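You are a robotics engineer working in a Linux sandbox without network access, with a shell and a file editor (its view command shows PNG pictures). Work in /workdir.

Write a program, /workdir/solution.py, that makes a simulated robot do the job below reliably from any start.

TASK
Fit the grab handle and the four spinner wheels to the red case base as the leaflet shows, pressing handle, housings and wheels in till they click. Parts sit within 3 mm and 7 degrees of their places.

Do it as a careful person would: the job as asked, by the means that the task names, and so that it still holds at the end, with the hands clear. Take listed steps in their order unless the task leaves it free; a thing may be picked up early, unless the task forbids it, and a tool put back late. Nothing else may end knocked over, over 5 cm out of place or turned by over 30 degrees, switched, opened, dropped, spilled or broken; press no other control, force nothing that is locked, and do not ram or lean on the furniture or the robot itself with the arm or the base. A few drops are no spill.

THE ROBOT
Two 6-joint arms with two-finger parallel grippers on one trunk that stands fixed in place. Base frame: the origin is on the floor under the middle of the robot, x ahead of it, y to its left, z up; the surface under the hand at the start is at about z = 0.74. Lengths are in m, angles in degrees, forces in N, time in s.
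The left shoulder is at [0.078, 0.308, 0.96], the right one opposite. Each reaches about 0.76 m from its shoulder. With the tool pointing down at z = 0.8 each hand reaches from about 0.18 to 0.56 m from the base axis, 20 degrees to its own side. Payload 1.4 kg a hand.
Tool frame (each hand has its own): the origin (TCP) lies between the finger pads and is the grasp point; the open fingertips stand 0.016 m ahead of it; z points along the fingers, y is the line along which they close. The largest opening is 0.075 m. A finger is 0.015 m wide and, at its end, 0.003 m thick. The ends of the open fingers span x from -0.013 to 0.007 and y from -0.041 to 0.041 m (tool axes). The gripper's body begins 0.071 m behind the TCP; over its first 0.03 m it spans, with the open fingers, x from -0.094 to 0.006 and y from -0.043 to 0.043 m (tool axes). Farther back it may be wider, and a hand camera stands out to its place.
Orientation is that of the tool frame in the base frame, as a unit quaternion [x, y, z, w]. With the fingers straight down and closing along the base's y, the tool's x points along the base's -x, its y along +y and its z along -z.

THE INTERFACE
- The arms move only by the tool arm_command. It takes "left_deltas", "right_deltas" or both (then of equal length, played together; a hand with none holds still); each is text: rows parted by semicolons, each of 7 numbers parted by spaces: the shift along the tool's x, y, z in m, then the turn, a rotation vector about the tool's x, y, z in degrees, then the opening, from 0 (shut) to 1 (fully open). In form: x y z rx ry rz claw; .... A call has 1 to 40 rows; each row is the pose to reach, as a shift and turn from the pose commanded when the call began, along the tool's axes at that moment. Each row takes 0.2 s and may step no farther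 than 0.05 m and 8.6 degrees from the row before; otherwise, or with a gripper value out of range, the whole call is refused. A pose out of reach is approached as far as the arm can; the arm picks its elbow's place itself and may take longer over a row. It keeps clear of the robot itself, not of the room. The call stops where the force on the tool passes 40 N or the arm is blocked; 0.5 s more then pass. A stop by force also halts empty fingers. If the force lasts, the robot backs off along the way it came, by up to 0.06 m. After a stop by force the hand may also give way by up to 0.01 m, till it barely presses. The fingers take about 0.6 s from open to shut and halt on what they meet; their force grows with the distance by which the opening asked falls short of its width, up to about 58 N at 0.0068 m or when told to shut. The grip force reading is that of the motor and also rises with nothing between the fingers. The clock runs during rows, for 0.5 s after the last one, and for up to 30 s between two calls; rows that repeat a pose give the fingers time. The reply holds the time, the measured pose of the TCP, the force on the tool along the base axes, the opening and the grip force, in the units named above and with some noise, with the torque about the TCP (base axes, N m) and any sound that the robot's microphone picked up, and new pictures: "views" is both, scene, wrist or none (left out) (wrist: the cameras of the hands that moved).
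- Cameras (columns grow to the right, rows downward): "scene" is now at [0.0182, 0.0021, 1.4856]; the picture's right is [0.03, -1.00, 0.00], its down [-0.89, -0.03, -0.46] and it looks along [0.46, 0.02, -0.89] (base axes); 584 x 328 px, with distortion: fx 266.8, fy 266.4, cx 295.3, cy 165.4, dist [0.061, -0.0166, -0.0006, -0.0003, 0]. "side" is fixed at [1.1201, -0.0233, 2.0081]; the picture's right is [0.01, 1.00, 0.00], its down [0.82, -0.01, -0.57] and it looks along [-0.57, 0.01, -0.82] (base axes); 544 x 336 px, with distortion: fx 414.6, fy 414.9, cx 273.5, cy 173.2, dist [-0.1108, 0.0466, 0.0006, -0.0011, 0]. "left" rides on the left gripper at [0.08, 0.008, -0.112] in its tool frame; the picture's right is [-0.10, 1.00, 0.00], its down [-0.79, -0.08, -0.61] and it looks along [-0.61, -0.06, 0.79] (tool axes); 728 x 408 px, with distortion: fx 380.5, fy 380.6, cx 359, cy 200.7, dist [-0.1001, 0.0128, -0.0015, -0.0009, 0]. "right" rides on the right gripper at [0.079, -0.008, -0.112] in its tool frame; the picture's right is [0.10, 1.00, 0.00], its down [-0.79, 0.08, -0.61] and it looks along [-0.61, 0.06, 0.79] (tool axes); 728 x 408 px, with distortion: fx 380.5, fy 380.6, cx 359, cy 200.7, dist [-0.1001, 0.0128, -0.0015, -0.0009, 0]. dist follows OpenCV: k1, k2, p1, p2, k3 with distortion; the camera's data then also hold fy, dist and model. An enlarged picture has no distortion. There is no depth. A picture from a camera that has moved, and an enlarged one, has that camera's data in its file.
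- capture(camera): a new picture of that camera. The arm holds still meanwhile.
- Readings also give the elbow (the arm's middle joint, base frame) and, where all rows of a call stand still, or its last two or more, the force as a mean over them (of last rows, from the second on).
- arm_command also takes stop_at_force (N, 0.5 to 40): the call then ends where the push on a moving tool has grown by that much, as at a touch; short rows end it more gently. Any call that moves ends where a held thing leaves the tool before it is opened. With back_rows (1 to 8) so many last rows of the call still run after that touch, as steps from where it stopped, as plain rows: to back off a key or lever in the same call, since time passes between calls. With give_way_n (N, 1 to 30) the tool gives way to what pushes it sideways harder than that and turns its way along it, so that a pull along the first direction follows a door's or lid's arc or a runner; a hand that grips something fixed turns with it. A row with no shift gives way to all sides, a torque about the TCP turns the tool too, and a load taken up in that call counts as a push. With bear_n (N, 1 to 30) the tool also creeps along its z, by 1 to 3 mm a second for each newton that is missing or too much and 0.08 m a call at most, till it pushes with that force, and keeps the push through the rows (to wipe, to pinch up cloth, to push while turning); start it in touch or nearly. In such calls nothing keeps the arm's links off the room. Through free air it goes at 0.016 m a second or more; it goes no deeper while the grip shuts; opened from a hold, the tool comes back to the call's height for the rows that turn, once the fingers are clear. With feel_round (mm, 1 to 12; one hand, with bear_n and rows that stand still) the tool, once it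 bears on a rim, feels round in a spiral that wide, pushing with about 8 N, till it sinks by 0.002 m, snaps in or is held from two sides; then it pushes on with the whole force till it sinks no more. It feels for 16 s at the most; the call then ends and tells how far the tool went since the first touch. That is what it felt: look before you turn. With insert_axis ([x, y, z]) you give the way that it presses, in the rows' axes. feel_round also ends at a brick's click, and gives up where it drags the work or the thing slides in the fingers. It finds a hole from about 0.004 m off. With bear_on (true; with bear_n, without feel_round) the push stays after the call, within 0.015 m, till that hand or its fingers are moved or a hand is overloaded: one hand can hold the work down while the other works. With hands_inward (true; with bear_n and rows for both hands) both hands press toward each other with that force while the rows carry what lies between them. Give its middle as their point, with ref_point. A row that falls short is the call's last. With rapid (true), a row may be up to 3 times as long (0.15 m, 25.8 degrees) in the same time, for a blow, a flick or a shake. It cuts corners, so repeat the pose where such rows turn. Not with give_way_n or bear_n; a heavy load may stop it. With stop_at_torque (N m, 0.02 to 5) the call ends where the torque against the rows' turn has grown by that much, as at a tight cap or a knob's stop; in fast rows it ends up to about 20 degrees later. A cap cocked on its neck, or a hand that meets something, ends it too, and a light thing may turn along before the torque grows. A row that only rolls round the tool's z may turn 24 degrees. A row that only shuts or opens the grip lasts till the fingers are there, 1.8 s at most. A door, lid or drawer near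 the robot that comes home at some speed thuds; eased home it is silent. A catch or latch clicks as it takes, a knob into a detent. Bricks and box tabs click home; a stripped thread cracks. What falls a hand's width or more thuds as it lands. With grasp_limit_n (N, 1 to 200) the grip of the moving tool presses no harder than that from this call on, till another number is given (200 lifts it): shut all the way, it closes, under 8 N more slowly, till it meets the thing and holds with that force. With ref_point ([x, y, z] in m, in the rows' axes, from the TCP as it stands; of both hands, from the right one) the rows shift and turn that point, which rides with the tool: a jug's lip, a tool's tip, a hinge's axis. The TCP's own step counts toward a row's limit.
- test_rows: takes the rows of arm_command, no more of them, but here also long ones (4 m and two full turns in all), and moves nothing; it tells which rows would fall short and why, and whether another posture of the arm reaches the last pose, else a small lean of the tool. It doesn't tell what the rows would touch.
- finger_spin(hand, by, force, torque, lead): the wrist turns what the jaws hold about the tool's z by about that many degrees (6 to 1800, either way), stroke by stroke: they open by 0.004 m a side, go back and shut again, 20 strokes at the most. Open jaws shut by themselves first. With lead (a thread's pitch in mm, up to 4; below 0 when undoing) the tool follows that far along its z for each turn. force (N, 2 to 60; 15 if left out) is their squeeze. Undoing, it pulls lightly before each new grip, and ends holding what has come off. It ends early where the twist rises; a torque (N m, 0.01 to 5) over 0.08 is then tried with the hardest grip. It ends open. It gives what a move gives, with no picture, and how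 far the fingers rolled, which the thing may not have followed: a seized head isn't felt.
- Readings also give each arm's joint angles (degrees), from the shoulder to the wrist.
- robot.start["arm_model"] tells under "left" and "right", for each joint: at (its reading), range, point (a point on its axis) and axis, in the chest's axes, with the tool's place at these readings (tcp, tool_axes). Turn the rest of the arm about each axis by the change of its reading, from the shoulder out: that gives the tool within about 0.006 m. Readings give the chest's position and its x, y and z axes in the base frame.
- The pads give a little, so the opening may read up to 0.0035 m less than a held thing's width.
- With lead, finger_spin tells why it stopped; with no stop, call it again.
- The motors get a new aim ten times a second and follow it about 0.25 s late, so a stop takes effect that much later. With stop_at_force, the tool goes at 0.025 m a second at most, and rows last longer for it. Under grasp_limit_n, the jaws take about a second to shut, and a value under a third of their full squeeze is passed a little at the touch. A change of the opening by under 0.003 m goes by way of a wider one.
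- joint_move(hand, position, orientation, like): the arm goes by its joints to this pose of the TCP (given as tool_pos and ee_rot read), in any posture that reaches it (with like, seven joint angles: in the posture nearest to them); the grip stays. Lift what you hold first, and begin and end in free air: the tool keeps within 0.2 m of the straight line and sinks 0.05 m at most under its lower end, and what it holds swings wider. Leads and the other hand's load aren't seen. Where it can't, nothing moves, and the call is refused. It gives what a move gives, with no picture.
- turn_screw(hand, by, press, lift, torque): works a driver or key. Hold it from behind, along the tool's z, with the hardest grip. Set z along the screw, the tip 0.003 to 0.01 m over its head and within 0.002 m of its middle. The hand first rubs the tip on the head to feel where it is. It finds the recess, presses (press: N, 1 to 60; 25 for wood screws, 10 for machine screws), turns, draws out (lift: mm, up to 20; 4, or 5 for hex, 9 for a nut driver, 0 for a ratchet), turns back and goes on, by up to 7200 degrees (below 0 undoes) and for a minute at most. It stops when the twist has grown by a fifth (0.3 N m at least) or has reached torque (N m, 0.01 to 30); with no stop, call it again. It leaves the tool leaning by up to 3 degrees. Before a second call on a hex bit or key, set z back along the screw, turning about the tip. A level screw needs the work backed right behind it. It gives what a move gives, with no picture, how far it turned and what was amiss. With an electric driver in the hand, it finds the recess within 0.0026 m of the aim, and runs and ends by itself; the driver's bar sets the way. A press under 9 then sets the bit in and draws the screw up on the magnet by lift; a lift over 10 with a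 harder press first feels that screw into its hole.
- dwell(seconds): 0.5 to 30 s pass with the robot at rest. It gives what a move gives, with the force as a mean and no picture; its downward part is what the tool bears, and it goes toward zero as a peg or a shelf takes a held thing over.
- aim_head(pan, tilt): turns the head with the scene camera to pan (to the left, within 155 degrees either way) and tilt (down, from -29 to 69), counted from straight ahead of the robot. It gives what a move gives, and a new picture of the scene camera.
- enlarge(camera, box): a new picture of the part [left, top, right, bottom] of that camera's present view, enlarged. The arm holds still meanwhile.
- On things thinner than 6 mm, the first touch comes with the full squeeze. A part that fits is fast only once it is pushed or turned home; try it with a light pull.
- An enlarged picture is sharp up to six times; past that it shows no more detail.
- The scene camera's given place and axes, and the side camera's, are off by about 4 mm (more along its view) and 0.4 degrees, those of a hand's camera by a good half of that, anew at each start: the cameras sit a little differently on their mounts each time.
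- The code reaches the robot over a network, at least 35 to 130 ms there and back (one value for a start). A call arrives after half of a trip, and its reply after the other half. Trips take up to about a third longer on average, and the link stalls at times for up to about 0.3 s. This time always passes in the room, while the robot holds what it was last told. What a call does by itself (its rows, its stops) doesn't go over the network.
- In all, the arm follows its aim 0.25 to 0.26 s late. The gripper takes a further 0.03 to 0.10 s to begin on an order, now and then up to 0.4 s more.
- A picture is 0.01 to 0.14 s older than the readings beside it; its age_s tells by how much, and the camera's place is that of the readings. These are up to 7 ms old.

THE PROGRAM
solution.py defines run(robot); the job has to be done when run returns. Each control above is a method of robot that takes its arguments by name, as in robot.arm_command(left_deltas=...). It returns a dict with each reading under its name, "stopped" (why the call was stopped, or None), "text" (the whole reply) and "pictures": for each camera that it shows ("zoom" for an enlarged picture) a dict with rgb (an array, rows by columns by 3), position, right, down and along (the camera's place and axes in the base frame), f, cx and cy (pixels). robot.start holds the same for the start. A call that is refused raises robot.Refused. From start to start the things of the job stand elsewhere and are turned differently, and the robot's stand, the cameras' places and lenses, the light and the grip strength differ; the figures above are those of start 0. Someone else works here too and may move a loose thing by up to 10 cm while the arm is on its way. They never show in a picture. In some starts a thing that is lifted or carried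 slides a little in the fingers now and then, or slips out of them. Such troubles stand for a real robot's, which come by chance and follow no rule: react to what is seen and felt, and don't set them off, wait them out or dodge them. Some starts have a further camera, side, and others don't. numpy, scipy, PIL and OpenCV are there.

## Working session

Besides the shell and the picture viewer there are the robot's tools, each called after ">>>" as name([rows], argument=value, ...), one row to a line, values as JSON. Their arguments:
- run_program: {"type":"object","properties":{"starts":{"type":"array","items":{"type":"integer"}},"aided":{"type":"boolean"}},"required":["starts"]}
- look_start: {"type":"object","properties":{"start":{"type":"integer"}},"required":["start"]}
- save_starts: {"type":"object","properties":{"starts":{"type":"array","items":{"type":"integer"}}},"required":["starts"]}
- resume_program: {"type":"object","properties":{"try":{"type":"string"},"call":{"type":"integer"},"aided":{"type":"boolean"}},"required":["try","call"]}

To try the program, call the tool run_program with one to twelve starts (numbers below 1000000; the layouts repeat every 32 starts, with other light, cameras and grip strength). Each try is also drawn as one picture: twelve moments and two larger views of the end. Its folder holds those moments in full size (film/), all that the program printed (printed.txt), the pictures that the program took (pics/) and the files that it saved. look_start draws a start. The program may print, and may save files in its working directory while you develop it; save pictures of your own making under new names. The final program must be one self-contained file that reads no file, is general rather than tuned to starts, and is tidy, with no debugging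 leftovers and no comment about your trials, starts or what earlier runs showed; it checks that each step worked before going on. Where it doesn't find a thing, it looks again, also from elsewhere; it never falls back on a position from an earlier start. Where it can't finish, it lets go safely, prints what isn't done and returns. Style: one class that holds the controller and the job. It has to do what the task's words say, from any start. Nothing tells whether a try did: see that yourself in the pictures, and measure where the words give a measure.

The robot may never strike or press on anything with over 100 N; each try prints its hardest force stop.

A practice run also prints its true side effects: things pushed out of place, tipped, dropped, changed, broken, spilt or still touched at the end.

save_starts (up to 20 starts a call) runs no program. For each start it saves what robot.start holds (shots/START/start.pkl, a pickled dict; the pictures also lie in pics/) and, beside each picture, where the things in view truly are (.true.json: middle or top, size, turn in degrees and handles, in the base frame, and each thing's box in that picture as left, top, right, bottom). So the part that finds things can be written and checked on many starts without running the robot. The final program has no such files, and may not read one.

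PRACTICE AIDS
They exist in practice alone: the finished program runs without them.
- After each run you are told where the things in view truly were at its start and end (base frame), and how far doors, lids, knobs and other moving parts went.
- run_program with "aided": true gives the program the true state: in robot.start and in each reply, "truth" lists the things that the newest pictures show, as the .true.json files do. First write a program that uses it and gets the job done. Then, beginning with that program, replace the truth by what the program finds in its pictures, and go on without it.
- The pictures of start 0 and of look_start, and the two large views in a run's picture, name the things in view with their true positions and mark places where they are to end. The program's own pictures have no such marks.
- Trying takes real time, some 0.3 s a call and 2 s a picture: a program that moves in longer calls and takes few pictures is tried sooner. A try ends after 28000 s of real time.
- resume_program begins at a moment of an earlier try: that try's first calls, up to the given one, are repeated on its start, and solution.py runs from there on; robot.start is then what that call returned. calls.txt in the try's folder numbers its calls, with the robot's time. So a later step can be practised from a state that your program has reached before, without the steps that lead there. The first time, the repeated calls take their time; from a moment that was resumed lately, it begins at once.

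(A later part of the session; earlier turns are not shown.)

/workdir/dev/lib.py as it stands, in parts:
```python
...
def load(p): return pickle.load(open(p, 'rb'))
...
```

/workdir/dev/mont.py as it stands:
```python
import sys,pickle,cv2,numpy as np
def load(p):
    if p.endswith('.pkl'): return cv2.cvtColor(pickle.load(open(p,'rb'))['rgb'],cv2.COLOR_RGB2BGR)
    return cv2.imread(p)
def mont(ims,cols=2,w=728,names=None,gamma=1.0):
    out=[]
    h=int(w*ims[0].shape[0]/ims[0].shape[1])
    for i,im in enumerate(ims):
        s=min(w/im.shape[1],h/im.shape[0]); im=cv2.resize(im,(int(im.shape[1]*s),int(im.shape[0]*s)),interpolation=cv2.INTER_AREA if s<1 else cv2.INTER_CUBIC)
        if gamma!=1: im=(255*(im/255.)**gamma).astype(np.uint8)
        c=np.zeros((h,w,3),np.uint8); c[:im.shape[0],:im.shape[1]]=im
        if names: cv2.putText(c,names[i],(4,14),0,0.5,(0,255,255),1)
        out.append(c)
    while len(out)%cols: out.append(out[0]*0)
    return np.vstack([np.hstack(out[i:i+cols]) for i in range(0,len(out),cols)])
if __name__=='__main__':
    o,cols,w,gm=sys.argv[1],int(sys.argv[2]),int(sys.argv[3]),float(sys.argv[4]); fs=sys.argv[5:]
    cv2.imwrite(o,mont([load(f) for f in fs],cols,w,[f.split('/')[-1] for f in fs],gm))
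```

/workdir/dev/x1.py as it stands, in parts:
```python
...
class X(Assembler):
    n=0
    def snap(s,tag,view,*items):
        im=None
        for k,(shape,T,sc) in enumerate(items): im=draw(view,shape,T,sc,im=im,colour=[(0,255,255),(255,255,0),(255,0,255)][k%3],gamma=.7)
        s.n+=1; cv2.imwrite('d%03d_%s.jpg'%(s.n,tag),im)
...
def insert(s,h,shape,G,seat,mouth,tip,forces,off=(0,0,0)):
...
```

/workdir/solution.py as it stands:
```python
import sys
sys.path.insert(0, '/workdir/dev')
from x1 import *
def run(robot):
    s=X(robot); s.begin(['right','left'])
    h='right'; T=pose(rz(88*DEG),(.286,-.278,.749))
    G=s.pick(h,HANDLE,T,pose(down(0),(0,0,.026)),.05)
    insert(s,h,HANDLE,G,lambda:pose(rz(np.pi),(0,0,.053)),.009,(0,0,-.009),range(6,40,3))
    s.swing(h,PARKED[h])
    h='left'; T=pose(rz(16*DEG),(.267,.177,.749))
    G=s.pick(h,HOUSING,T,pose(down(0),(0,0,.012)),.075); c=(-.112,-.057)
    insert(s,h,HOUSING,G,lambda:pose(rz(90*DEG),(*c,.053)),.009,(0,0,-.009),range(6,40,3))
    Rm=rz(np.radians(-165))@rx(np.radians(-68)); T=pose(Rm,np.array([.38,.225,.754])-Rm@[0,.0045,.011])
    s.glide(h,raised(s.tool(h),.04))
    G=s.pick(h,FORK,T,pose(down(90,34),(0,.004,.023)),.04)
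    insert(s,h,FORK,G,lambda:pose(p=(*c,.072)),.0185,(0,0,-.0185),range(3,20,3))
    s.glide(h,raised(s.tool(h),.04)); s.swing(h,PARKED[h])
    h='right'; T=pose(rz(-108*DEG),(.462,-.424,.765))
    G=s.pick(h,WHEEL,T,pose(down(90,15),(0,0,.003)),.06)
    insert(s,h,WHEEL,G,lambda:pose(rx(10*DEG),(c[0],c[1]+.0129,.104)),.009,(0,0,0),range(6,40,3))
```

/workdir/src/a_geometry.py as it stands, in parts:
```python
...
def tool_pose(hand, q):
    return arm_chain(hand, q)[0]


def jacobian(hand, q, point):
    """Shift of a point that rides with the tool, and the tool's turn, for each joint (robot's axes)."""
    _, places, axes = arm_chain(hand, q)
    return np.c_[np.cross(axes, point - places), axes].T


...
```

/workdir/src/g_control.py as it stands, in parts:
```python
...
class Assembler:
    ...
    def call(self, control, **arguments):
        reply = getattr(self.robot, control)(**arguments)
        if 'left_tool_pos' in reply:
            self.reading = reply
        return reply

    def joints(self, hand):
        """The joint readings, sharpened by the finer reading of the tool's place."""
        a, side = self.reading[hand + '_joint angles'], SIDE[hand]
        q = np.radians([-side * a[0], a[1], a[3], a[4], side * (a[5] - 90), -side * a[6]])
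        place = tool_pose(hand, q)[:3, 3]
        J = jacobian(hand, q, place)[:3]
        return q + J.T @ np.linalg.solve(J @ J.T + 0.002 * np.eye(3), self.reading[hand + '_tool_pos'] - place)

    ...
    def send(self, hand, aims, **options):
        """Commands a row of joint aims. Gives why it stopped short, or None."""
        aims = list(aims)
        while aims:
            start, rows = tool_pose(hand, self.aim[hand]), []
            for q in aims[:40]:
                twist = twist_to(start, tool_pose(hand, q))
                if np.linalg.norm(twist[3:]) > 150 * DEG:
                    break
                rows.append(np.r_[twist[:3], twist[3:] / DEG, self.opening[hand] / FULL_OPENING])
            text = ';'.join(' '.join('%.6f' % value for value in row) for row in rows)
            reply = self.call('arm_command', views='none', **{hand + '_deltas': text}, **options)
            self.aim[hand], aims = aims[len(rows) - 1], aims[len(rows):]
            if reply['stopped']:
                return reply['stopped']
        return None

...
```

>>> run_program(starts=[0], aided=true)

```text
start 0: the program crashed; ended at 126 s after 102 calls; force stops 1, the hardest at 44 N; side effects: none; picture: runs/008_start0/film.png
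truly, at the start (base frame, m): red case base middle [0.413, -0.001, 0.767], turned -90.0 degrees; wheel fork middle [0.38, 0.225, 0.754], turned -165.0 degrees; wheel fork middle [0.471, 0.289, 0.76], turned -106.0 degrees; wheel fork middle [0.588, 0.02, 0.753], turned 26.0 degrees; wheel fork middle [0.55, 0.096, 0.754], turned 37.0 degrees; swivel housing middle [0.516, 0.408, 0.754], turned 0.0 degrees; twin wheel middle [0.243, -0.069, 0.765], turned -99.0 degrees; swivel housing middle [0.265, 0.329, 0.754], turned -168.0 degrees; twin wheel middle [0.327, -0.32, 0.765], turned 123.0 degrees; swivel housing middle [0.261, 0.003, 0.754], turned -72.0 degrees; twin wheel middle [0.462, -0.424, 0.765], turned -108.0 degrees; swivel housing middle [0.267, 0.177, 0.754], turned -164.0 degrees; twin wheel middle [0.597, -0.403, 0.765], turned -158.0 degrees; grab handle middle [0.286, -0.278, 0.758], turned 88.0 degrees; wheel stand middle [0.473, -0.277, 0.745], turned -84.0 degrees; fork stand middle [0.498, 0.272, 0.752], turned -107.0 degrees
truly, at the end (base frame, m): red case base middle [0.434, 0.014, 0.767], turned -90.0 degrees; wheel fork middle [0.38, 0.225, 0.754], turned -165.0 degrees; wheel fork middle [0.471, 0.289, 0.76], turned -106.0 degrees; wheel fork middle [0.589, 0.021, 0.753], turned 24.0 degrees; wheel fork middle [0.559, -0.003, 0.753], turned 156.0 degrees; swivel housing middle [0.516, 0.408, 0.754], turned 0.0 degrees; twin wheel middle [0.243, -0.069, 0.765], turned -99.0 degrees; swivel housing middle [0.265, 0.329, 0.754], turned -168.0 degrees; twin wheel middle [0.327, -0.32, 0.765], turned 123.0 degrees; swivel housing middle [0.261, 0.003, 0.754], turned -72.0 degrees; twin wheel middle [0.462, -0.424, 0.765], turned -108.0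 degrees; swivel housing middle [0.384, 0.083, 0.798], turned -178.0 degrees; twin wheel middle [0.597, -0.403, 0.765], turned -158.0 degrees; grab handle middle [0.434, 0.014, 0.803], turned 90.0 degrees; fork stand middle [0.498, 0.272, 0.752], turned -107.0 degrees; leaflet middle [0.723, 0.055, 0.873], turned -93.0 degrees
  0.81  0.15] [2.4, 0.0, 11.0]  
F12 [-1.57 -4.19  6.96  0.31 -2.21 -1.34] lag [ 0.1   4.01  1.41 -0.91  1.4   0.04] [1.4, 0.6, 15.0]  
F15 [-1.97 -4.22  6.52  0.47 -2.69 -1.46] lag [ 0.21  4.64  2.06 -1.32  1.35  0.17] [2.9, -0.9, 18.3]  
F18 [-2.68 -3.74  6.12  0.58 -2.71 -1.51] lag [ 0.08  5.14  2.81 -1.9   1.77  0.06] [2.0, -0.7, 21.1]  
F21 [-4.59 -3.37  4.95  1.   -2.8  -1.72] lag [ 0.28  5.84  3.05 -2.1   1.67  0.14] [1.2, 0.3, 23.3]  
F24 [-5.2  -3.24  4.13  1.   -3.14 -1.84] lag [ 0.15  6.73  3.28 -2.02  1.95 -0.02] [2.1, 0.0, 26.2]  
F27 [-6.92 -3.1   2.52  1.27 -3.42 -2.17] lag [ 0.32  7.35  3.65 -2.12  1.87 -0.04] [0.6, 0.7, 27.9]  
F30 [-8.48 -2.67  0.21  1.45 -3.89 -2.34] lag [ 0.29  8.13  3.74 -1.86  1.83 -0.01] [2.5, 0.4, 30.0]  
F33 [-9.01 -2.78 -0.    1.68 -4.27 -2.6 ] lag [ 0.28  8.76  4.8  -2.53  1.77 -0.17] [2.1, 0.8, 35.3]  
F36 [-9.43 -2.88 -0.62  1.77 -4.52 -2.76] lag [ 0.18  9.38  5.27 -2.53  1.85 -0.26] [3.0, -0.2, 38.5]  
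F39 [-7.09 -3.98  8.28  1.21 -5.43 -2.77] lag [ 0.   11.48  6.11 -3.47  2.04 -0.41] [-0.8, 0.7, 3.9]  stopped in row 2 (left hand): the force on the tool passed its limit at 44 N (the readings are from after the stop); the commanded pose is now the measured one
 held sup 0.65 [ 0.01  0.    0.01 -0.01  0.16 -0.08]
 base sup 0.18 n 560 tool corr [0. 0. 0. 0. 0. 0.]
end [-7.07 -3.98  8.29  1.21 -5.27 -2.85] lag [ 0.   11.48  6.11 -3.47  2.04 -0.41] [-0.8, 0.7, 3.9]  stopped in row 2 (left hand): the force on the tool passed its limit at 44 N (the readings are from after the stop); the commanded pose is now the measured one
eased [ 26.74 -29.94  80.12  -6.54 -14.6   -2.66] lag [-0.26  8.8   4.63 -1.37  1.72 -0.29] [-1.7, 1.5, -0.5]  
 base sup 0.30 n 250 tool corr [0. 0. 0. 0. 0. 0.]
Traceback (most recent call last):
  File "solution.py", line 12, in run
    insert(s,h,HOUSING,G,lambda:pose(rz(90*DEG),(*c,.053)),.009,(0,0,-.009),range(6,40,3))
    ~~~~~~^^^^^^^^^^^^^^^^^^^^^^^^^^^^^^^^^^^^^^^^^^^^^^^^^^^^^^^^^^^^^^^^^^^^^^^^^^^^^^^^
  File "/workdir/dev/x1.py", line 81, in insert
    print('SEATED',twist_to(s.base()@seat(),s.camera(h)@f.pose)*K6,f.support.round(2))
                                                                   ^^^^^^^^^^^^^^^
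AttributeError: 'float' object has no attribute 'round'
```

```bash
cd /workdir; cut -c1-420 runs/008_start0/printed.txt | head -64;  python3 dev/mont.py /tmp/v/a.png 3 620 1 $(ls runs/008_start0/d*.jpg | sed -n '6p;8p;11p;12p;13p;17p;18p;20p;21p')
```

```text
noik 0
 base sup 0.60 n 982 tool corr [-0.56 -0.07 -0.96  0.31 -0.12  1.48]
 base sup 0.59 n 923 tool corr [-0.2   1.32 -1.41 -0.06  0.52  0.03]
noik 0
 base sup 0.61 n 968 tool corr [-0.3   8.58  7.1  -1.11  2.01  0.72]
 base sup 0.63 n 929 tool corr [-2.03 -2.84 -2.66 -0.    0.26 -0.01]
 part sup 0.73 [ 1.36 -0.89 -0.74 -0.04  0.3   0.53]
 part sup 0.71 [-0.29  0.98 -0.39  0.37  0.49  0.15]
 trim 0.6
 width 0.0209
 held sup 0.69 [ 0.1  -0.75  0.9  -0.   -0.41 -0.11]
 held sup 0.65 [ 0.08 -0.06 -1.65  0.09 -0.32  0.3 ]
 base sup 0.54 n 713 tool corr [ 1.2  -0.54  3.64 -0.33  0.16  0.34]
up 0.05 part in seat [-1.97  0.29 49.05  0.72  0.27 -0.22]
 held sup 0.66 [-0.11 -0.14  0.32 -0.05 -0.03  0.02]
 base sup 0.54 n 740 tool corr [ 0.09  0.1  -0.06  0.1  -0.   -0.03]
up 0.015 part in seat [ 0.41 -1.16 24.38 -0.2  -0.1  -0.1 ]
 trim 0.7
 held sup 0.65 [-0.03  0.04  0.05 -0.02 -0.   -0.02]
 base sup 0.53 n 758 tool corr [-0.17  0.32  0.01  0.04  0.06  0.01]
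up 0.004 part in seat [ 0.74 -0.44 12.26 -0.42 -0.2   0.28]
 trim 0.9
 held sup 0.66 [-0.01  0.11  0.07  0.05 -0.01 -0.02]
 base sup 0.53 n 758 tool corr [-0.1  -0.01  0.01  0.02  0.01  0.  ]
up 0.004 part in seat [ 0.83 -0.35 12.31 -0.39 -0.21  0.27]
hover [ 0.83 -0.35 12.31 -0.39 -0.21  0.27] lag [ 0.26 -0.93  0.35 -0.36 -0.27 -0.03] [3.2, 2.4, 0.3]  
J2 [ 0.13  1.27  8.17 -0.24  0.08  0.2 ] lag [ 0.16  1.18 -0.37  0.2  -0.17 -0.22] [-3.1, -2.9, -0.8]  
down [-0.17  0.17  0.47 -0.03 -0.11  0.05] lag [-0.28  0.75  0.39 -0.49  0.38 -0.13] [-2.7, -1.1, 2.3]  
F 6 [-0.28  0.28 -1.33  0.09 -0.14 -0.  ] lag [-0.02  2.44  1.29 -1.21  1.46  0.  ] [-0.2, 0.0, 7.1]  
F 9 [ 0.17  0.84 -1.94  0.27 -0.08  0.15] lag [-0.05  3.34  2.14 -2.12  2.04  0.1 ] [-1.3, -1.0, 11.0]  
F12 [-0.47  0.38 -2.44  0.31 -0.06  0.05] lag [ 0.05  4.44  2.36 -2.44  2.64 -0.02] [-0.8, 0.1, 12.5]  
F15 [ 0.24  1.33 -2.95  0.47 -0.02  0.07] lag [-0.05  5.29  3.03 -3.15  3.13 -0.12] [-2.1, -1.3, 16.7]  
F18 [ 0.73  2.02 -3.36  0.48 -0.    0.17] lag [-0.09  6.43  3.16 -3.47  3.73 -0.06] [-0.4, -0.3, 20.1]  
F21 [ 1.02  2.39 -3.86  0.57  0.05  0.21] lag [-0.06  7.22  3.9  -4.19  4.25 -0.08] [-1.7, -1.2, 23.4]  
F24 [ 0.26  3.   -4.85  0.78  0.13  0.26] lag [ 0.01  8.28  4.03 -4.65  4.71  0.  ] [-1.4, 0.4, 25.5]  
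F27 [ 0.18  4.31 -6.14  0.81  0.17  0.28] lag [-0.07  9.42  4.03 -4.92  5.32 -0.26] [2.0, 2.3, 28.8]  
F30 [ -1.27   5.37 -10.83   1.08   0.43   0.34] lag [-0.01  9.9   4.51 -5.42  5.85 -0.09] [0.8, 1.1, 31.4]  
F33 [-0.51  0.43 -0.52 -0.13 -0.05  0.1 ] lag [ 0.11 12.17  5.91 -7.09  6.9  -0.38] [0.7, 1.1, 3.6]  stopped in row 3 (right hand): the arm was blocked; the commanded pose is now the measured one
 held sup 0.66 [-0.25  0.12  0.22  0.42  0.52  0.03]
 base sup 0.52 n 764 tool corr [-0.75 -0.74 -0.92  0.02  0.1   0.09]
end [-0.07 -0.22  0.62  0.27  0.56  0.04] lag [ 0.11 12.17  5.91 -7.09  6.9  -0.38] [0.7, 1.1, 3.6]  stopped in row 3 (right hand): the arm was blocked; the commanded pose is now the measured one
eased [ 13.19 -16.22  80.65  -6.86  -0.7    0.52] lag [-1.23  3.89 10.77 -8.74  4.19 -0.71] [4.1, 3.4, -6.6]  
 base sup 0.24 n 815 tool corr [0. 0. 0. 0. 0. 0.]
SEATED [-0.02 -0.41  0.64 -0.02  0.62  0.04] 0.22
 part sup 0.67 [-2.61  2.8  -0.68  0.65  0.76  0.48]
 part sup 0.63 [-0.46 -0.16  0.34  0.    0.03  0.09]
 trim 2.0
 width 0.0529
 held sup 0.62 [ 0.57 -1.91  1.24 -0.21 -0.43 -0.26]
 held sup 0.62 [-0.11  0.01  0.11 -0.08  0.05  0.12]
 base sup 0.15 n 644 tool corr [0. 0. 0. 0. 0. 0.]
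up 0.05 part in seat [-5.37 -3.26 56.14  0.18  0.43 -1.  ]
 held sup 0.63 [ 0.13 -0.02 -0.16  0.04 -0.11 -0.09]
 base sup 0.19 n 573 tool corr [0. 0. 0. 0. 0. 0.]
up 0.015 part in seat [-3.56 -3.26 22.61  0.07 -0.07 -0.56]
 trim 2.2
 held sup 0.65 [ 0.03 -0.03 -0.07 -0.06 -0.02 -0.02]
 base sup 0.19 n 581 tool corr [0. 0. 0. 0. 0. 0.]
up 0.004 part in seat [ 0.64 -0.72 11.89  0.67 -1.53  0.35]
 trim 4.8
 held sup 0.65 [-0.   -0.    0.   -0.05 -0.   -0.01]
 base sup 0.20 n 589 tool corr [0. 0. 0. 0. 0. 0.]
up 0.004 part in seat [ 2.53 -3.54 13.69 -0.36 -1.95 -0.21]
hover [ 2.53 -3.54 13.69 -0.36 -1.95 -0.21] lag [ 1.01 -0.27 -0.7  -0.04  0.08  0.33] [1.3, -1.1, -0.9]  
```

View /tmp/v/a.png

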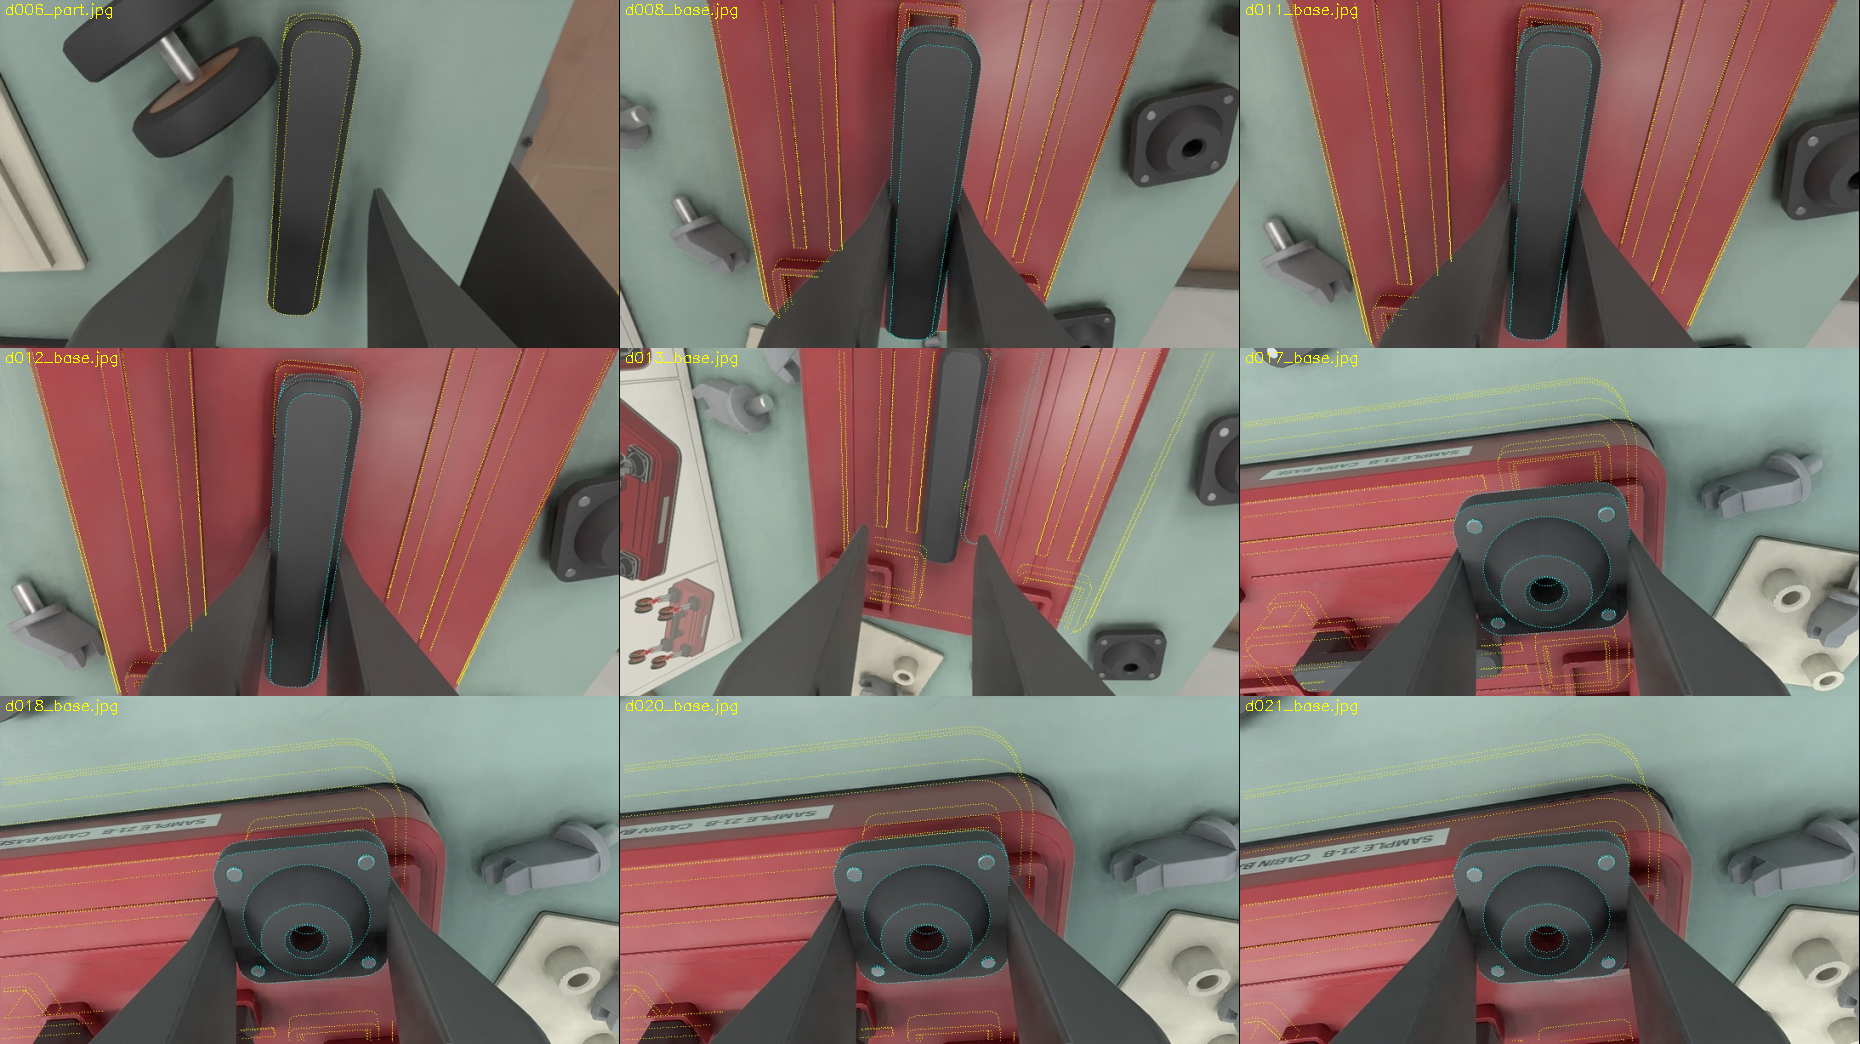

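```bash
cd /workdir; sed -n '30,33p' runs/008_start0/calls.txt | cut -c1-300; python3 - <<'E'
import re
s=open('/workdir/src/g_control.py').read()
s=s.replace("""            if reply['stopped']:
                return reply['stopped']""","""            if reply['stopped']:
                self.aim[hand] = self.joints(hand)
                return reply['stopped']""")
open('/workdir/src/g_control.py','w').write(s)
s=open('/workdir/dev/x1.py').read()
s=s.replace("""    def snap(s""","""    def call(s,control,**k):
        r=super().call(control,**k); extra={a:b for a,b in r.items() if a not in s.robot.start and a not in ('stopped','text') and 'allow' not in a}
        if extra: print('EXTRA',extra)
        open('texts.txt','a').write('\\n## %s\\n'%control+r['text'].split('truth')[0][:1500]); return r
    def snap(s""").replace("f.support.round(2))\n    s.work","round(f.support,2))\n    s.work")
open('/workdir/dev/x1.py','w').write(s)
s=open('/workdir/solution.py').read().replace('range(6,40,3)','range(4,25,4)').replace('range(3,20,3)','range(4,13,4)')
open('/workdir/solution.py','w').write(s)
E
```

```text
30 51.7 s arm_command
31 51.8 s enlarge
32 53.0 s arm_command
33 53.8 s arm_command
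```

>>> run_program(starts=[0], aided=true)

```text
start 0: the program ran to its end; ended at 205 s after 177 calls; force stops 0; side effects: none; picture: runs/009_start0/film.png
truly, at the start (base frame, m): red case base middle [0.413, -0.001, 0.767], turned -90.0 degrees; wheel fork middle [0.38, 0.225, 0.754], turned -165.0 degrees; wheel fork middle [0.471, 0.289, 0.76], turned -106.0 degrees; wheel fork middle [0.588, 0.02, 0.753], turned 26.0 degrees; wheel fork middle [0.55, 0.096, 0.754], turned 37.0 degrees; swivel housing middle [0.516, 0.408, 0.754], turned 0.0 degrees; twin wheel middle [0.243, -0.069, 0.765], turned -99.0 degrees; swivel housing middle [0.265, 0.329, 0.754], turned -168.0 degrees; twin wheel middle [0.327, -0.32, 0.765], turned 123.0 degrees; swivel housing middle [0.261, 0.003, 0.754], turned -72.0 degrees; twin wheel middle [0.462, -0.424, 0.765], turned -108.0 degrees; swivel housing middle [0.267, 0.177, 0.754], turned -164.0 degrees; twin wheel middle [0.597, -0.403, 0.765], turned -158.0 degrees; grab handle middle [0.286, -0.278, 0.758], turned 88.0 degrees; wheel stand middle [0.473, -0.277, 0.745], turned -84.0 degrees; fork stand middle [0.498, 0.272, 0.752], turned -107.0 degrees
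truly, at the end (base frame, m): red case base middle [0.41, 0.021, 0.767], turned -92.0 degrees; wheel fork middle [0.38, 0.225, 0.754], turned -165.0 degrees; wheel fork middle [0.471, 0.289, 0.76], turned -106.0 degrees; wheel fork middle [0.588, 0.02, 0.753], turned 26.0 degrees; wheel fork middle [0.55, 0.096, 0.754], turned 37.0 degrees; swivel housing middle [0.516, 0.408, 0.754], turned 0.0 degrees; twin wheel middle [0.243, -0.069, 0.765], turned -99.0 degrees; swivel housing middle [0.265, 0.329, 0.754], turned -168.0 degrees; twin wheel middle [0.331, -0.318, 0.765], turned 124.0 degrees; swivel housing middle [0.261, 0.003, 0.754], turned -72.0 degrees; twin wheel middle [0.366, 0.064, 0.803], turned -148.0 degrees; swivel housing middle [0.356, 0.134, 0.798], turned 179.0 degrees; twin wheel middle [0.597, -0.403, 0.765], turned -158.0 degrees; grab handle middle [0.41, 0.021, 0.803], turned 88.0 degrees; fork stand middle [0.498, 0.272, 0.752], turned -107.0 degrees; leaflet middle [0.721, 0.055, 0.873], turned -93.0 degrees
61 -0.14  0.84  1.82 -0.03 -0.07]
EXTRA {'1.29 times; it has an f, cx and cy of its own': ''}
 held sup 0.53 [ 0.01 -0.03  0.01  0.49 -0.    0.04]
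 base sup 0.26 n 630 tool corr [0. 0. 0. 0. 0. 0.]
up 0.05 part in seat [ 0.95  9.28 56.55  0.29 -0.46 -0.1 ]
EXTRA {'1.29 times; it has an f, cx and cy of its own': ''}
 held sup 0.52 [ 0.01 -0.03  0.02  0.16 -0.03  0.01]
 base sup 0.26 n 578 tool corr [0. 0. 0. 0. 0. 0.]
up 0.015 part in seat [ 0.71  5.48 24.69 -0.   -0.14  0.14]
 trim 2.4
EXTRA {'1.29 times; it has an f, cx and cy of its own': ''}
 held sup 0.52 [ 0.01  0.04 -0.02  0.21  0.01  0.  ]
 base sup 0.22 n 519 tool corr [0. 0. 0. 0. 0. 0.]
up 0.004 part in seat [-1.15  1.65 10.35  0.71  0.38 -0.64]
 trim 2.1
EXTRA {'1.29 times; it has an f, cx and cy of its own': ''}
 held sup 0.54 [ 0.01 -0.03  0.03  0.15 -0.02  0.01]
 base sup 0.22 n 525 tool corr [0. 0. 0. 0. 0. 0.]
up 0.004 part in seat [ 0.38  2.06 11.64  1.06 -0.14 -0.23]
hover [ 0.38  2.06 11.64  1.06 -0.14 -0.23] lag [ 0.08 -1.24  0.12  0.3  -0.3   0.4 ] [-1.3, -1.8, -0.9]  
J2 [ 1.94 -0.16  7.1   0.64 -0.7  -0.28] lag [ 0.05  0.91 -0.05  0.19 -0.31  0.22] [-3.2, -5.4, -0.7]  
down [ 2.28 -2.51 -5.4  -0.28 -0.35  0.13] lag [-0.25  0.63 -0.51  0.03  0.36 -0.36] [-3.0, -3.3, -1.2]  
F 4 [ 2.46 -3.83 -7.4  -0.49 -0.45  0.21] lag [-0.03  1.95  0.97  1.24  0.61  0.01] [3.3, 5.3, 5.8]  
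F 8 [ 2.18 -4.8  -8.55 -0.77 -0.34  0.24] lag [0.02 3.44 1.93 1.84 0.91 0.04] [0.3, 0.3, 10.7]  
F12 [ 2.59 -5.91 -9.08 -1.26 -0.57  0.32] lag [0.03 4.57 3.42 1.64 1.27 0.07] [-1.7, -3.5, 12.1]  
F16 [ 2.43 -6.95 -9.81 -1.44 -0.42  0.16] lag [-0.02  6.43  3.24  3.02  1.66 -0.1 ] [0.8, 0.6, 18.5]  
F20 [  3.14  -8.01 -11.04  -1.77  -0.5    0.08] lag [0.05 7.68 4.23 3.32 1.92 0.  ] [-0.3, -1.2, 20.2]  
F24 [  4.39  -9.82 -12.95  -2.48  -0.69   0.09] lag [0.11 8.87 5.22 3.43 1.89 0.12] [-1.6, -2.1, 25.1]  
EXTRA {'1.29 times; it has an f, cx and cy of its own': ''}
 held sup 0.53 [ 0.01 -0.06  0.04  0.11  0.02  0.01]
 base sup 0.19 n 489 tool corr [0. 0. 0. 0. 0. 0.]
end [  4.4   -9.87 -12.91  -2.37  -0.67   0.1 ] lag [0.11 8.87 5.22 3.43 1.89 0.12] [-1.6, -2.1, 25.1]  
eased [ 0.89 -4.95 -6.87 -1.45  0.35 -0.28] lag [ 0.08  0.55  0.39  0.42  0.19 -0.1 ] [-0.6, -1.0, 1.7]  
EXTRA {'left_mean force': [0.54, 0.26, 0.49], 'right_mean force': [-0.15, -0.1, 0.66]}
EXTRA {'1.29 times; it has an f, cx and cy of its own': ''}
 base sup 0.22 n 627 tool corr [0. 0. 0. 0. 0. 0.]
SEATED [ 0.68  0.99  1.72 -0.39 -0.02 -1.41] 0.06
```

```bash
cd /workdir; grep -v EXTRA runs/009_start0/printed.txt | grep -v "sup\|trim" | cut -c1-200 | head -64; grep EXTRA runs/009_start0/printed.txt | grep -v "times\|mean" ; sed 's/[-0-9.]\+/N/g' runs/009_start0/texts.txt | sort | uniq -c | sort -n | cut -c1-200 | head -30;  python3 dev/mont.py /tmp/v/a.png 3 620 1 $(ls runs/009_start0/d*.jpg | sed -n '12p;13p;20p;21p;22p;23p;24p;25p;26p')
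```

```text
noik 0
noik 0
 width 0.0215
up 0.05 part in seat [-1.18 -0.47 46.81  0.61  0.88 -0.01]
up 0.015 part in seat [-2.95  1.76 17.45  0.38  0.48 -0.01]
up 0.004 part in seat [-0.15 -0.38 13.82 -0.7  -0.27 -0.2 ]
up 0.004 part in seat [ 0.53 -1.86 14.31 -0.72 -0.44  0.  ]
hover [ 0.53 -1.86 14.31 -0.72 -0.44  0.  ] lag [ 0.19 -0.77 -0.3   0.11 -0.33  0.17] [2.4, 2.1, -1.0]  
J2 [ 0.69 -2.64 12.06 -0.79 -0.52 -0.05] lag [ 0.24  0.87 -0.5   0.6  -0.35  0.17] [-3.5, -3.3, -0.7]  
down [ 0.76  0.31  2.4  -0.04 -0.15 -0.1 ] lag [ 0.12  0.42  0.72 -0.88  0.29  0.24] [0.9, 1.9, -0.4]  
F 4 [-0.14  0.31 -0.89  0.17 -0.24 -0.26] lag [ 0.17  1.8   0.55 -0.46  0.91  0.  ] [-0.3, -1.1, 3.8]  
F 8 [ 0.03  0.73 -1.6   0.22 -0.18 -0.11] lag [-0.08  3.17  1.68 -1.65  1.84  0.07] [0.7, 0.7, 8.9]  
F12 [ 0.65  1.29 -2.21  0.32 -0.26 -0.05] lag [-0.05  4.45  2.35 -2.28  2.41 -0.03] [1.3, 1.0, 14.4]  
F16 [ 0.87  1.75 -2.81  0.23 -0.32 -0.08] lag [-0.06  5.96  2.52 -2.56  3.21 -0.16] [-0.5, -0.3, 17.6]  
F20 [ 1.37  2.12 -3.61  0.16 -0.38 -0.  ] lag [-0.08  7.12  3.32 -3.21  3.88 -0.05] [-0.2, -1.1, 21.0]  
F24 [-0.56  3.36 -5.39  0.53 -0.15 -0.11] lag [ 0.12  8.28  3.91 -4.11  4.47 -0.06] [1.1, 0.5, 25.2]  
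end [-0.51  3.39 -5.4   0.67  0.47  0.08] lag [ 0.12  8.28  3.91 -4.11  4.47 -0.06] [1.1, 0.5, 25.2]  
eased [ 0.66  0.53 -0.39 -0.07  0.29  0.09] lag [-0.02  0.37  0.49 -0.2   0.39 -0.  ] [-1.9, -1.9, 2.4]  
SEATED [ 0.44 -0.3   0.59 -0.27  0.25  0.04] 0.73
 width 0.053
up 0.05 part in seat [-0.82 -1.8  58.74  0.17 -0.15  0.21]
up 0.015 part in seat [-0.51 -2.   22.96  0.04  0.21  0.17]
up 0.004 part in seat [-0.83  0.61 11.42 -0.02 -0.52  0.52]
up 0.004 part in seat [ 1.22 -0.23 11.2  -0.28 -0.95  0.2 ]
hover [ 1.22 -0.23 11.2  -0.28 -0.95  0.2 ] lag [ 0.32 -0.8  -0.04  0.45 -0.5   0.49] [1.2, -0.6, -1.1]  
J2 [-1.07  1.21  6.14  0.09  0.03 -0.03] lag [ 0.25  0.91  0.08  0.28 -0.33  0.19] [-2.4, 1.7, 1.0]  
down [ 0.06 -0.31  0.55 -0.2  -0.04  0.28] lag [-0.57  0.99  0.3  -0.39 -0.22 -0.32] [0.7, 0.6, 2.2]  
F 4 [ 1.03  0.75 -0.87 -0.18 -0.07  0.42] lag [-0.22  1.38  0.87 -0.82  0.6  -0.08] [1.5, -0.3, 4.4]  
F 8 [ 1.15  1.37 -1.46 -0.06 -0.07  0.49] lag [-0.1   2.54  1.47 -1.72  1.22  0.01] [2.1, -1.1, 9.0]  
F12 [ 0.94  1.02 -2.06 -0.06 -0.06  0.28] lag [-0.01  3.49  2.04 -2.37  1.75 -0.09] [0.8, -0.9, 12.6]  
F16 [ 0.34  0.38 -2.55 -0.02 -0.03  0.02] lag [ 0.07  4.46  2.57 -3.1   2.16 -0.08] [0.7, -1.3, 17.5]  
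F20 [-0.24  1.49 -3.84 -0.03  0.03  0.05] lag [-0.02  5.5   2.73 -3.51  2.64 -0.07] [2.5, -1.4, 22.4]  
F24 [-1.42  2.1  -4.82  0.07  0.2   0.07] lag [-0.01  6.38  3.4  -4.48  3.04  0.02] [3.2, -1.9, 25.9]  
end [ 0.7   0.26 -2.5  -0.06  0.42  0.27] lag [-0.01  6.38  3.4  -4.48  3.04  0.02] [3.2, -1.9, 25.9]  
eased [ 3.03 -0.43  1.96 -0.47  0.09  0.31] lag [-0.1   0.52  0.4  -0.42  0.2  -0.1 ] [0.5, -1.5, 2.0]  
SEATED [ 0.21 -0.04 -0.29 -0.05  0.27  0.17] 0.67
 width 0.0002
up 0.05 part in seat [ 0.45  0.35 64.47 -1.32  2.27  0.19]
up 0.015 part in seat [ 3.77  2.72 38.06 -0.33 -0.75 -0.29]
up 0.004 part in seat [ 0.7   1.84 24.7  -0.05 -0.57 -0.34]
up 0.004 part in seat [ 0.86  1.53 24.48  0.36 -0.63 -0.36]
hover [ 0.86  1.53 24.48  0.36 -0.63 -0.36] lag [ 0.08 -0.68  0.24 -0.15  0.4   0.37] [2.2, -1.5, 0.7]  
J2 [-4.27 -0.13 14.58 -0.82  0.8  -0.  ] lag [-0.06  0.48  0.17 -0.14  0.27  0.35] [-0.2, 0.7, 0.6]  
down [-2.38 -1.47 -4.97 -0.44  0.43  0.06] lag [-0.49  0.59  0.25 -0.39  0.47 -0.47] [0.3, -0.2, 0.8]  
F 4 [-12.58 -21.94 -22.35  -4.72   2.84  -0.82] lag [ 0.09  0.17  0.32  0.39 -0.32  0.06] [-1.0, 1.5, 1.0]  
F 8 [-32.96 -56.09 -46.91 -12.01   6.1   -1.53] lag [-0.06  0.42  0.08  0.61 -0.4  -0.12] [-0.2, -0.1, 0.7]  
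F12 [-50.61 -96.02 -70.16 -19.96   8.54  -2.15] lag [ 0.09  0.28  0.07  0.78 -0.43 -0.23] [0.0, -0.2, 0.8]  
end [ -48.96 -101.78  -71.16  -19.8     7.9    -1.31] lag [ 0.09  0.28  0.07  0.78 -0.43 -0.23] [0.0, -0.2, 0.8]  
eased [ -49.36 -101.15  -72.1   -19.72    7.88   -1.14] lag [-0.01 -0.09 -0.07  0.32 -0.11  0.  ] [0.6, 0.0, -0.1]  
SEATED [ 0.  0.  0. -0. -0. -0.] 0.0
 width 0.0377
up 0.05 part in seat [ 0.95  9.28 56.55  0.29 -0.46 -0.1 ]
up 0.015 part in seat [ 0.71  5.48 24.69 -0.   -0.14  0.14]
up 0.004 part in seat [-1.15  1.65 10.35  0.71  0.38 -0.64]
up 0.004 part in seat [ 0.38  2.06 11.64  1.06 -0.14 -0.23]
hover [ 0.38  2.06 11.64  1.06 -0.14 -0.23] lag [ 0.08 -1.24  0.12  0.3  -0.3   0.4 ] [-1.3, -1.8, -0.9]  
J2 [ 1.94 -0.16  7.1   0.64 -0.7  -0.28] lag [ 0.05  0.91 -0.05  0.19 -0.31  0.22] [-3.2, -5.4, -0.7]  
down [ 2.28 -2.51 -5.4  -0.28 -0.35  0.13] lag [-0.25  0.63 -0.51  0.03  0.36 -0.36] [-3.0, -3.3, -1.2]  
F 4 [ 2.46 -3.83 -7.4  -0.49 -0.45  0.21] lag [-0.03  1.95  0.97  1.24  0.61  0.01] [3.3, 5.3, 5.8]  
F 8 [ 2.18 -4.8  -8.55 -0.77 -0.34  0.24] lag [0.02 3.44 1.93 1.84 0.91 0.04] [0.3, 0.3, 10.7]  
F12 [ 2.59 -5.91 -9.08 -1.26 -0.57  0.32] lag [0.03 4.57 3.42 1.64 1.27 0.07] [-1.7, -3.5, 12.1]  
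F16 [ 2.43 -6.95 -9.81 -1.44 -0.42  0.16] lag [-0.02  6.43  3.24  3.02  1.66 -0.1 ] [0.8, 0.6, 18.5]  
F20 [  3.14  -8.01 -11.04  -1.77  -0.5    0.08] lag [0.05 7.68 4.23 3.32 1.92 0.  ] [-0.3, -1.2, 20.2]  
F24 [  4.39  -9.82 -12.95  -2.48  -0.69   0.09] lag [0.11 8.87 5.22 3.43 1.89 0.12] [-1.6, -2.1, 25.1]  
EXTRA {'heard': 'snap'}
EXTRA {'heard': 'snap'}
      1 
      1 ## aim_head
      2 ## joint_move
      2 heard: snap
     10 left_mean force: [N, N, N]
     10 right_mean force: [N, N, N]
     40 ## enlarge
     40 N times; it has an f, cx and cy of its own
     66 left joints allow a turn about the tool's z of: [N, N]
     68 right joints allow a turn about the tool's z of: [N, N]
    134 ## arm_command
    137 chest axes: [[N, N, N], [N, N, N], [N, N, N]]
    137 chest position: [N, N, N]
    137 clock: N
    137 head pan, tilt: [N, N]
    137 left_contact_force: [N, N, N]
    137 left_ee_rot: [N, N, N, N]
    137 left_elbow: [N, N, N]
    137 left_ft_torque: [N, N, N]
    137 left_grasp_force: N
    137 left_joint angles: [N, N, N, N, N, N, N]
    137 left_tool_pos: [N, N, N]
    137 left_width: N
    137 right_contact_force: [N, N, N]
    137 right_ee_rot: [N, N, N, N]
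    137 right_elbow: [N, N, N]
    137 right_ft_torque: [N, N, N]
    137 right_grasp_force: N
    137 right_joint angles: [N, N, N, N, N, N, N]
    137 right_tool_pos: [N, N, N]
```

View /tmp/v/a.png

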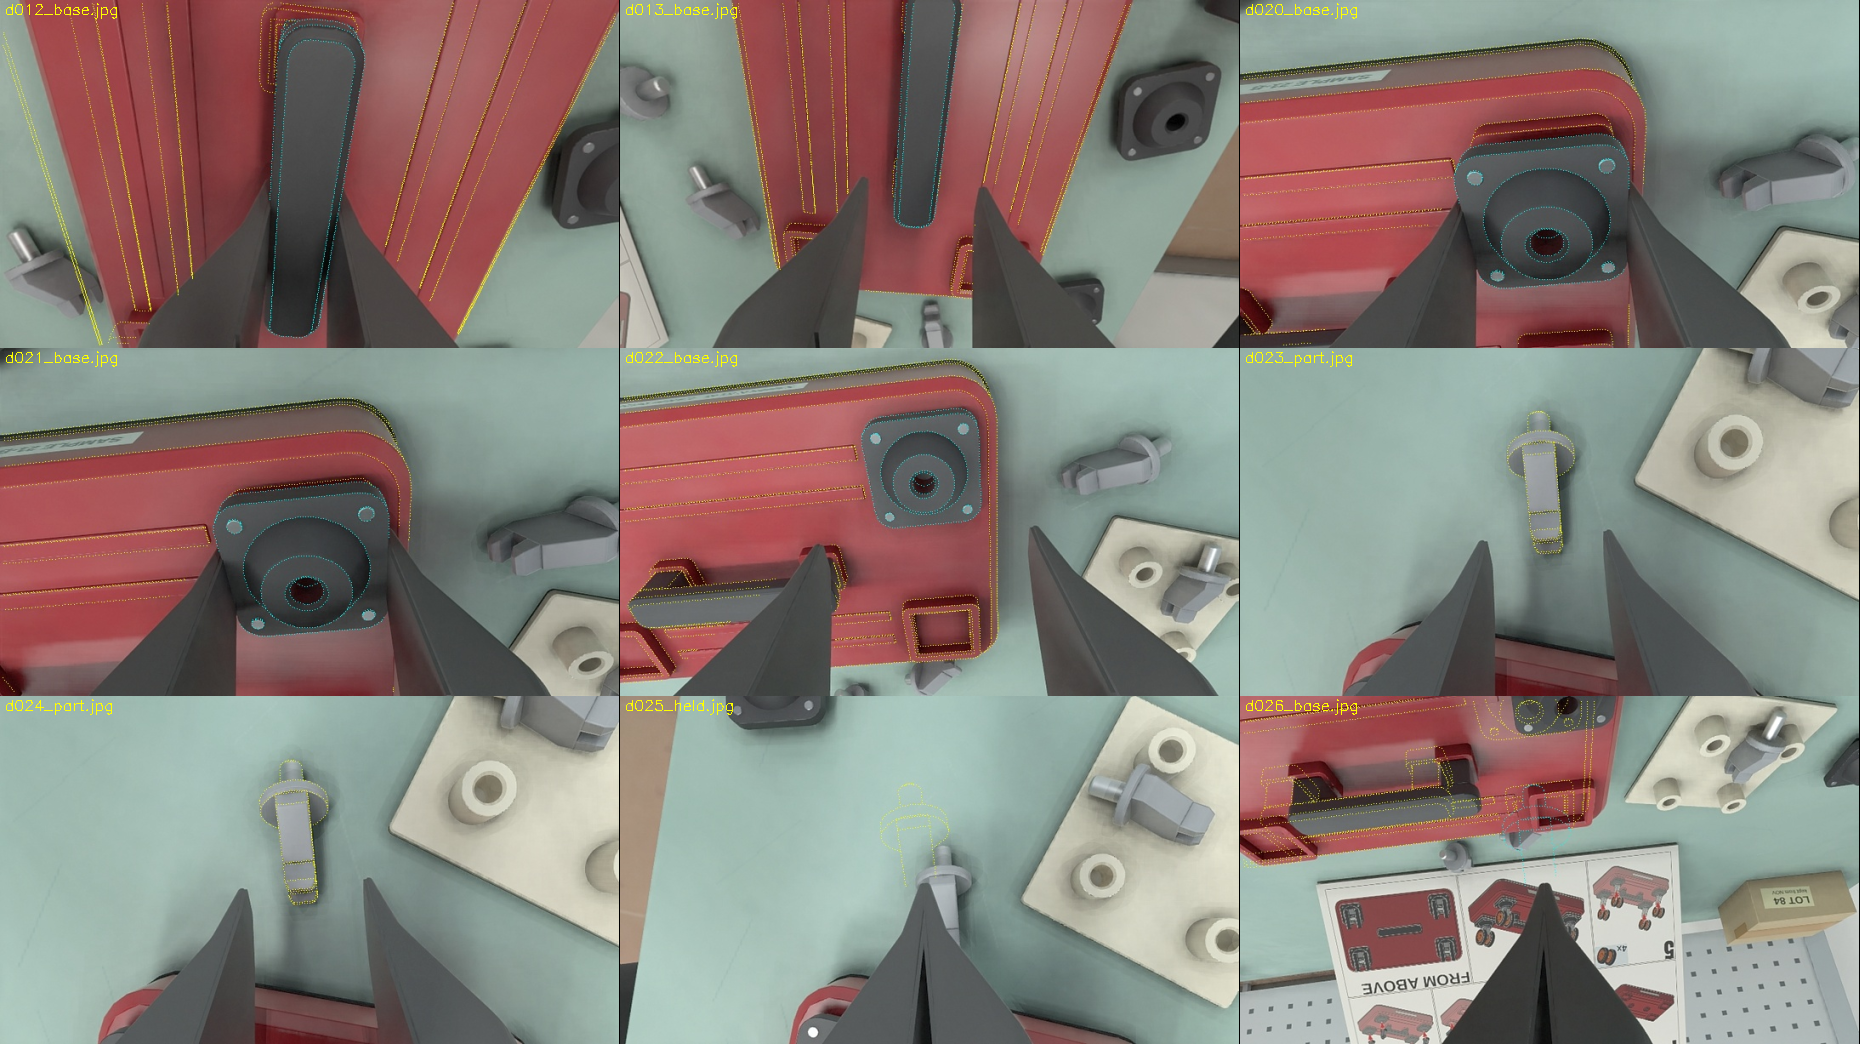

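```bash
cd /workdir; grep -v "times\|mean" runs/009_start0/printed.txt | grep -B1 -A1 "heard" | cut -c1-170; grep -v "times\|mean" runs/009_start0/printed.txt | grep -B6 "width 0.0002"; python3 - <<'E'
import sys; sys.path.insert(0,'dev')
from lib import *
rec=load('runs/009_start0/rec.pk')
for lo,hi in ((3,9),(14,20)):
  L=[];Tq=[]
  for h,aim,q,F,M in rec[lo:hi]:
    J=jacobian(h,q,tool_pose(h,q)[:3,3]); tq=-J.T@np.r_[F,M]; L.append(aim-q); Tq.append(tq)
  L=np.array(L);Tq=np.array(Tq); print([np.polyfit(L[:,j],Tq[:,j],1).round(2) for j in (1,2,3,4)])
E
```

```text
down [ 0.76  0.31  2.4  -0.04 -0.15 -0.1 ] lag [ 0.12  0.42  0.72 -0.88  0.29  0.24] [0.9, 1.9, -0.4]  
EXTRA {'heard': 'snap'}
F 4 [-0.14  0.31 -0.89  0.17 -0.24 -0.26] lag [ 0.17  1.8   0.55 -0.46  0.91  0.  ] [-0.3, -1.1, 3.8]  
--
down [ 0.06 -0.31  0.55 -0.2  -0.04  0.28] lag [-0.57  0.99  0.3  -0.39 -0.22 -0.32] [0.7, 0.6, 2.2]  
EXTRA {'heard': 'snap'}
F 4 [ 1.03  0.75 -0.87 -0.18 -0.07  0.42] lag [-0.22  1.38  0.87 -0.82  0.6  -0.08] [1.5, -0.3, 4.4]  
eased [ 3.03 -0.43  1.96 -0.47  0.09  0.31] lag [-0.1   0.52  0.4  -0.42  0.2  -0.1 ] [0.5, -1.5, 2.0]  
 base sup 0.60 n 687 tool corr [ 1.61 -0.09  0.52 -0.03 -0.25 -0.02]
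SEATED [ 0.21 -0.04 -0.29 -0.05  0.27  0.17] 0.67
 part sup 0.59 [ 0.67 -1.17  3.17 -1.54  0.09 -0.4 ]
 part sup 0.59 [ 0.91  2.5  -2.22  0.07 -0.19 -0.29]
 trim 32.2
 width 0.0002
[array([83.73, -1.2 ]), array([91.17, -0.84]), array([ 2.14, -0.72]), array([ 8.35, -0.01])]
[array([87.69, -0.99]), array([109.41,  -0.92]), array([ 2.04, -0.23]), array([10.39,  0.02])]
```

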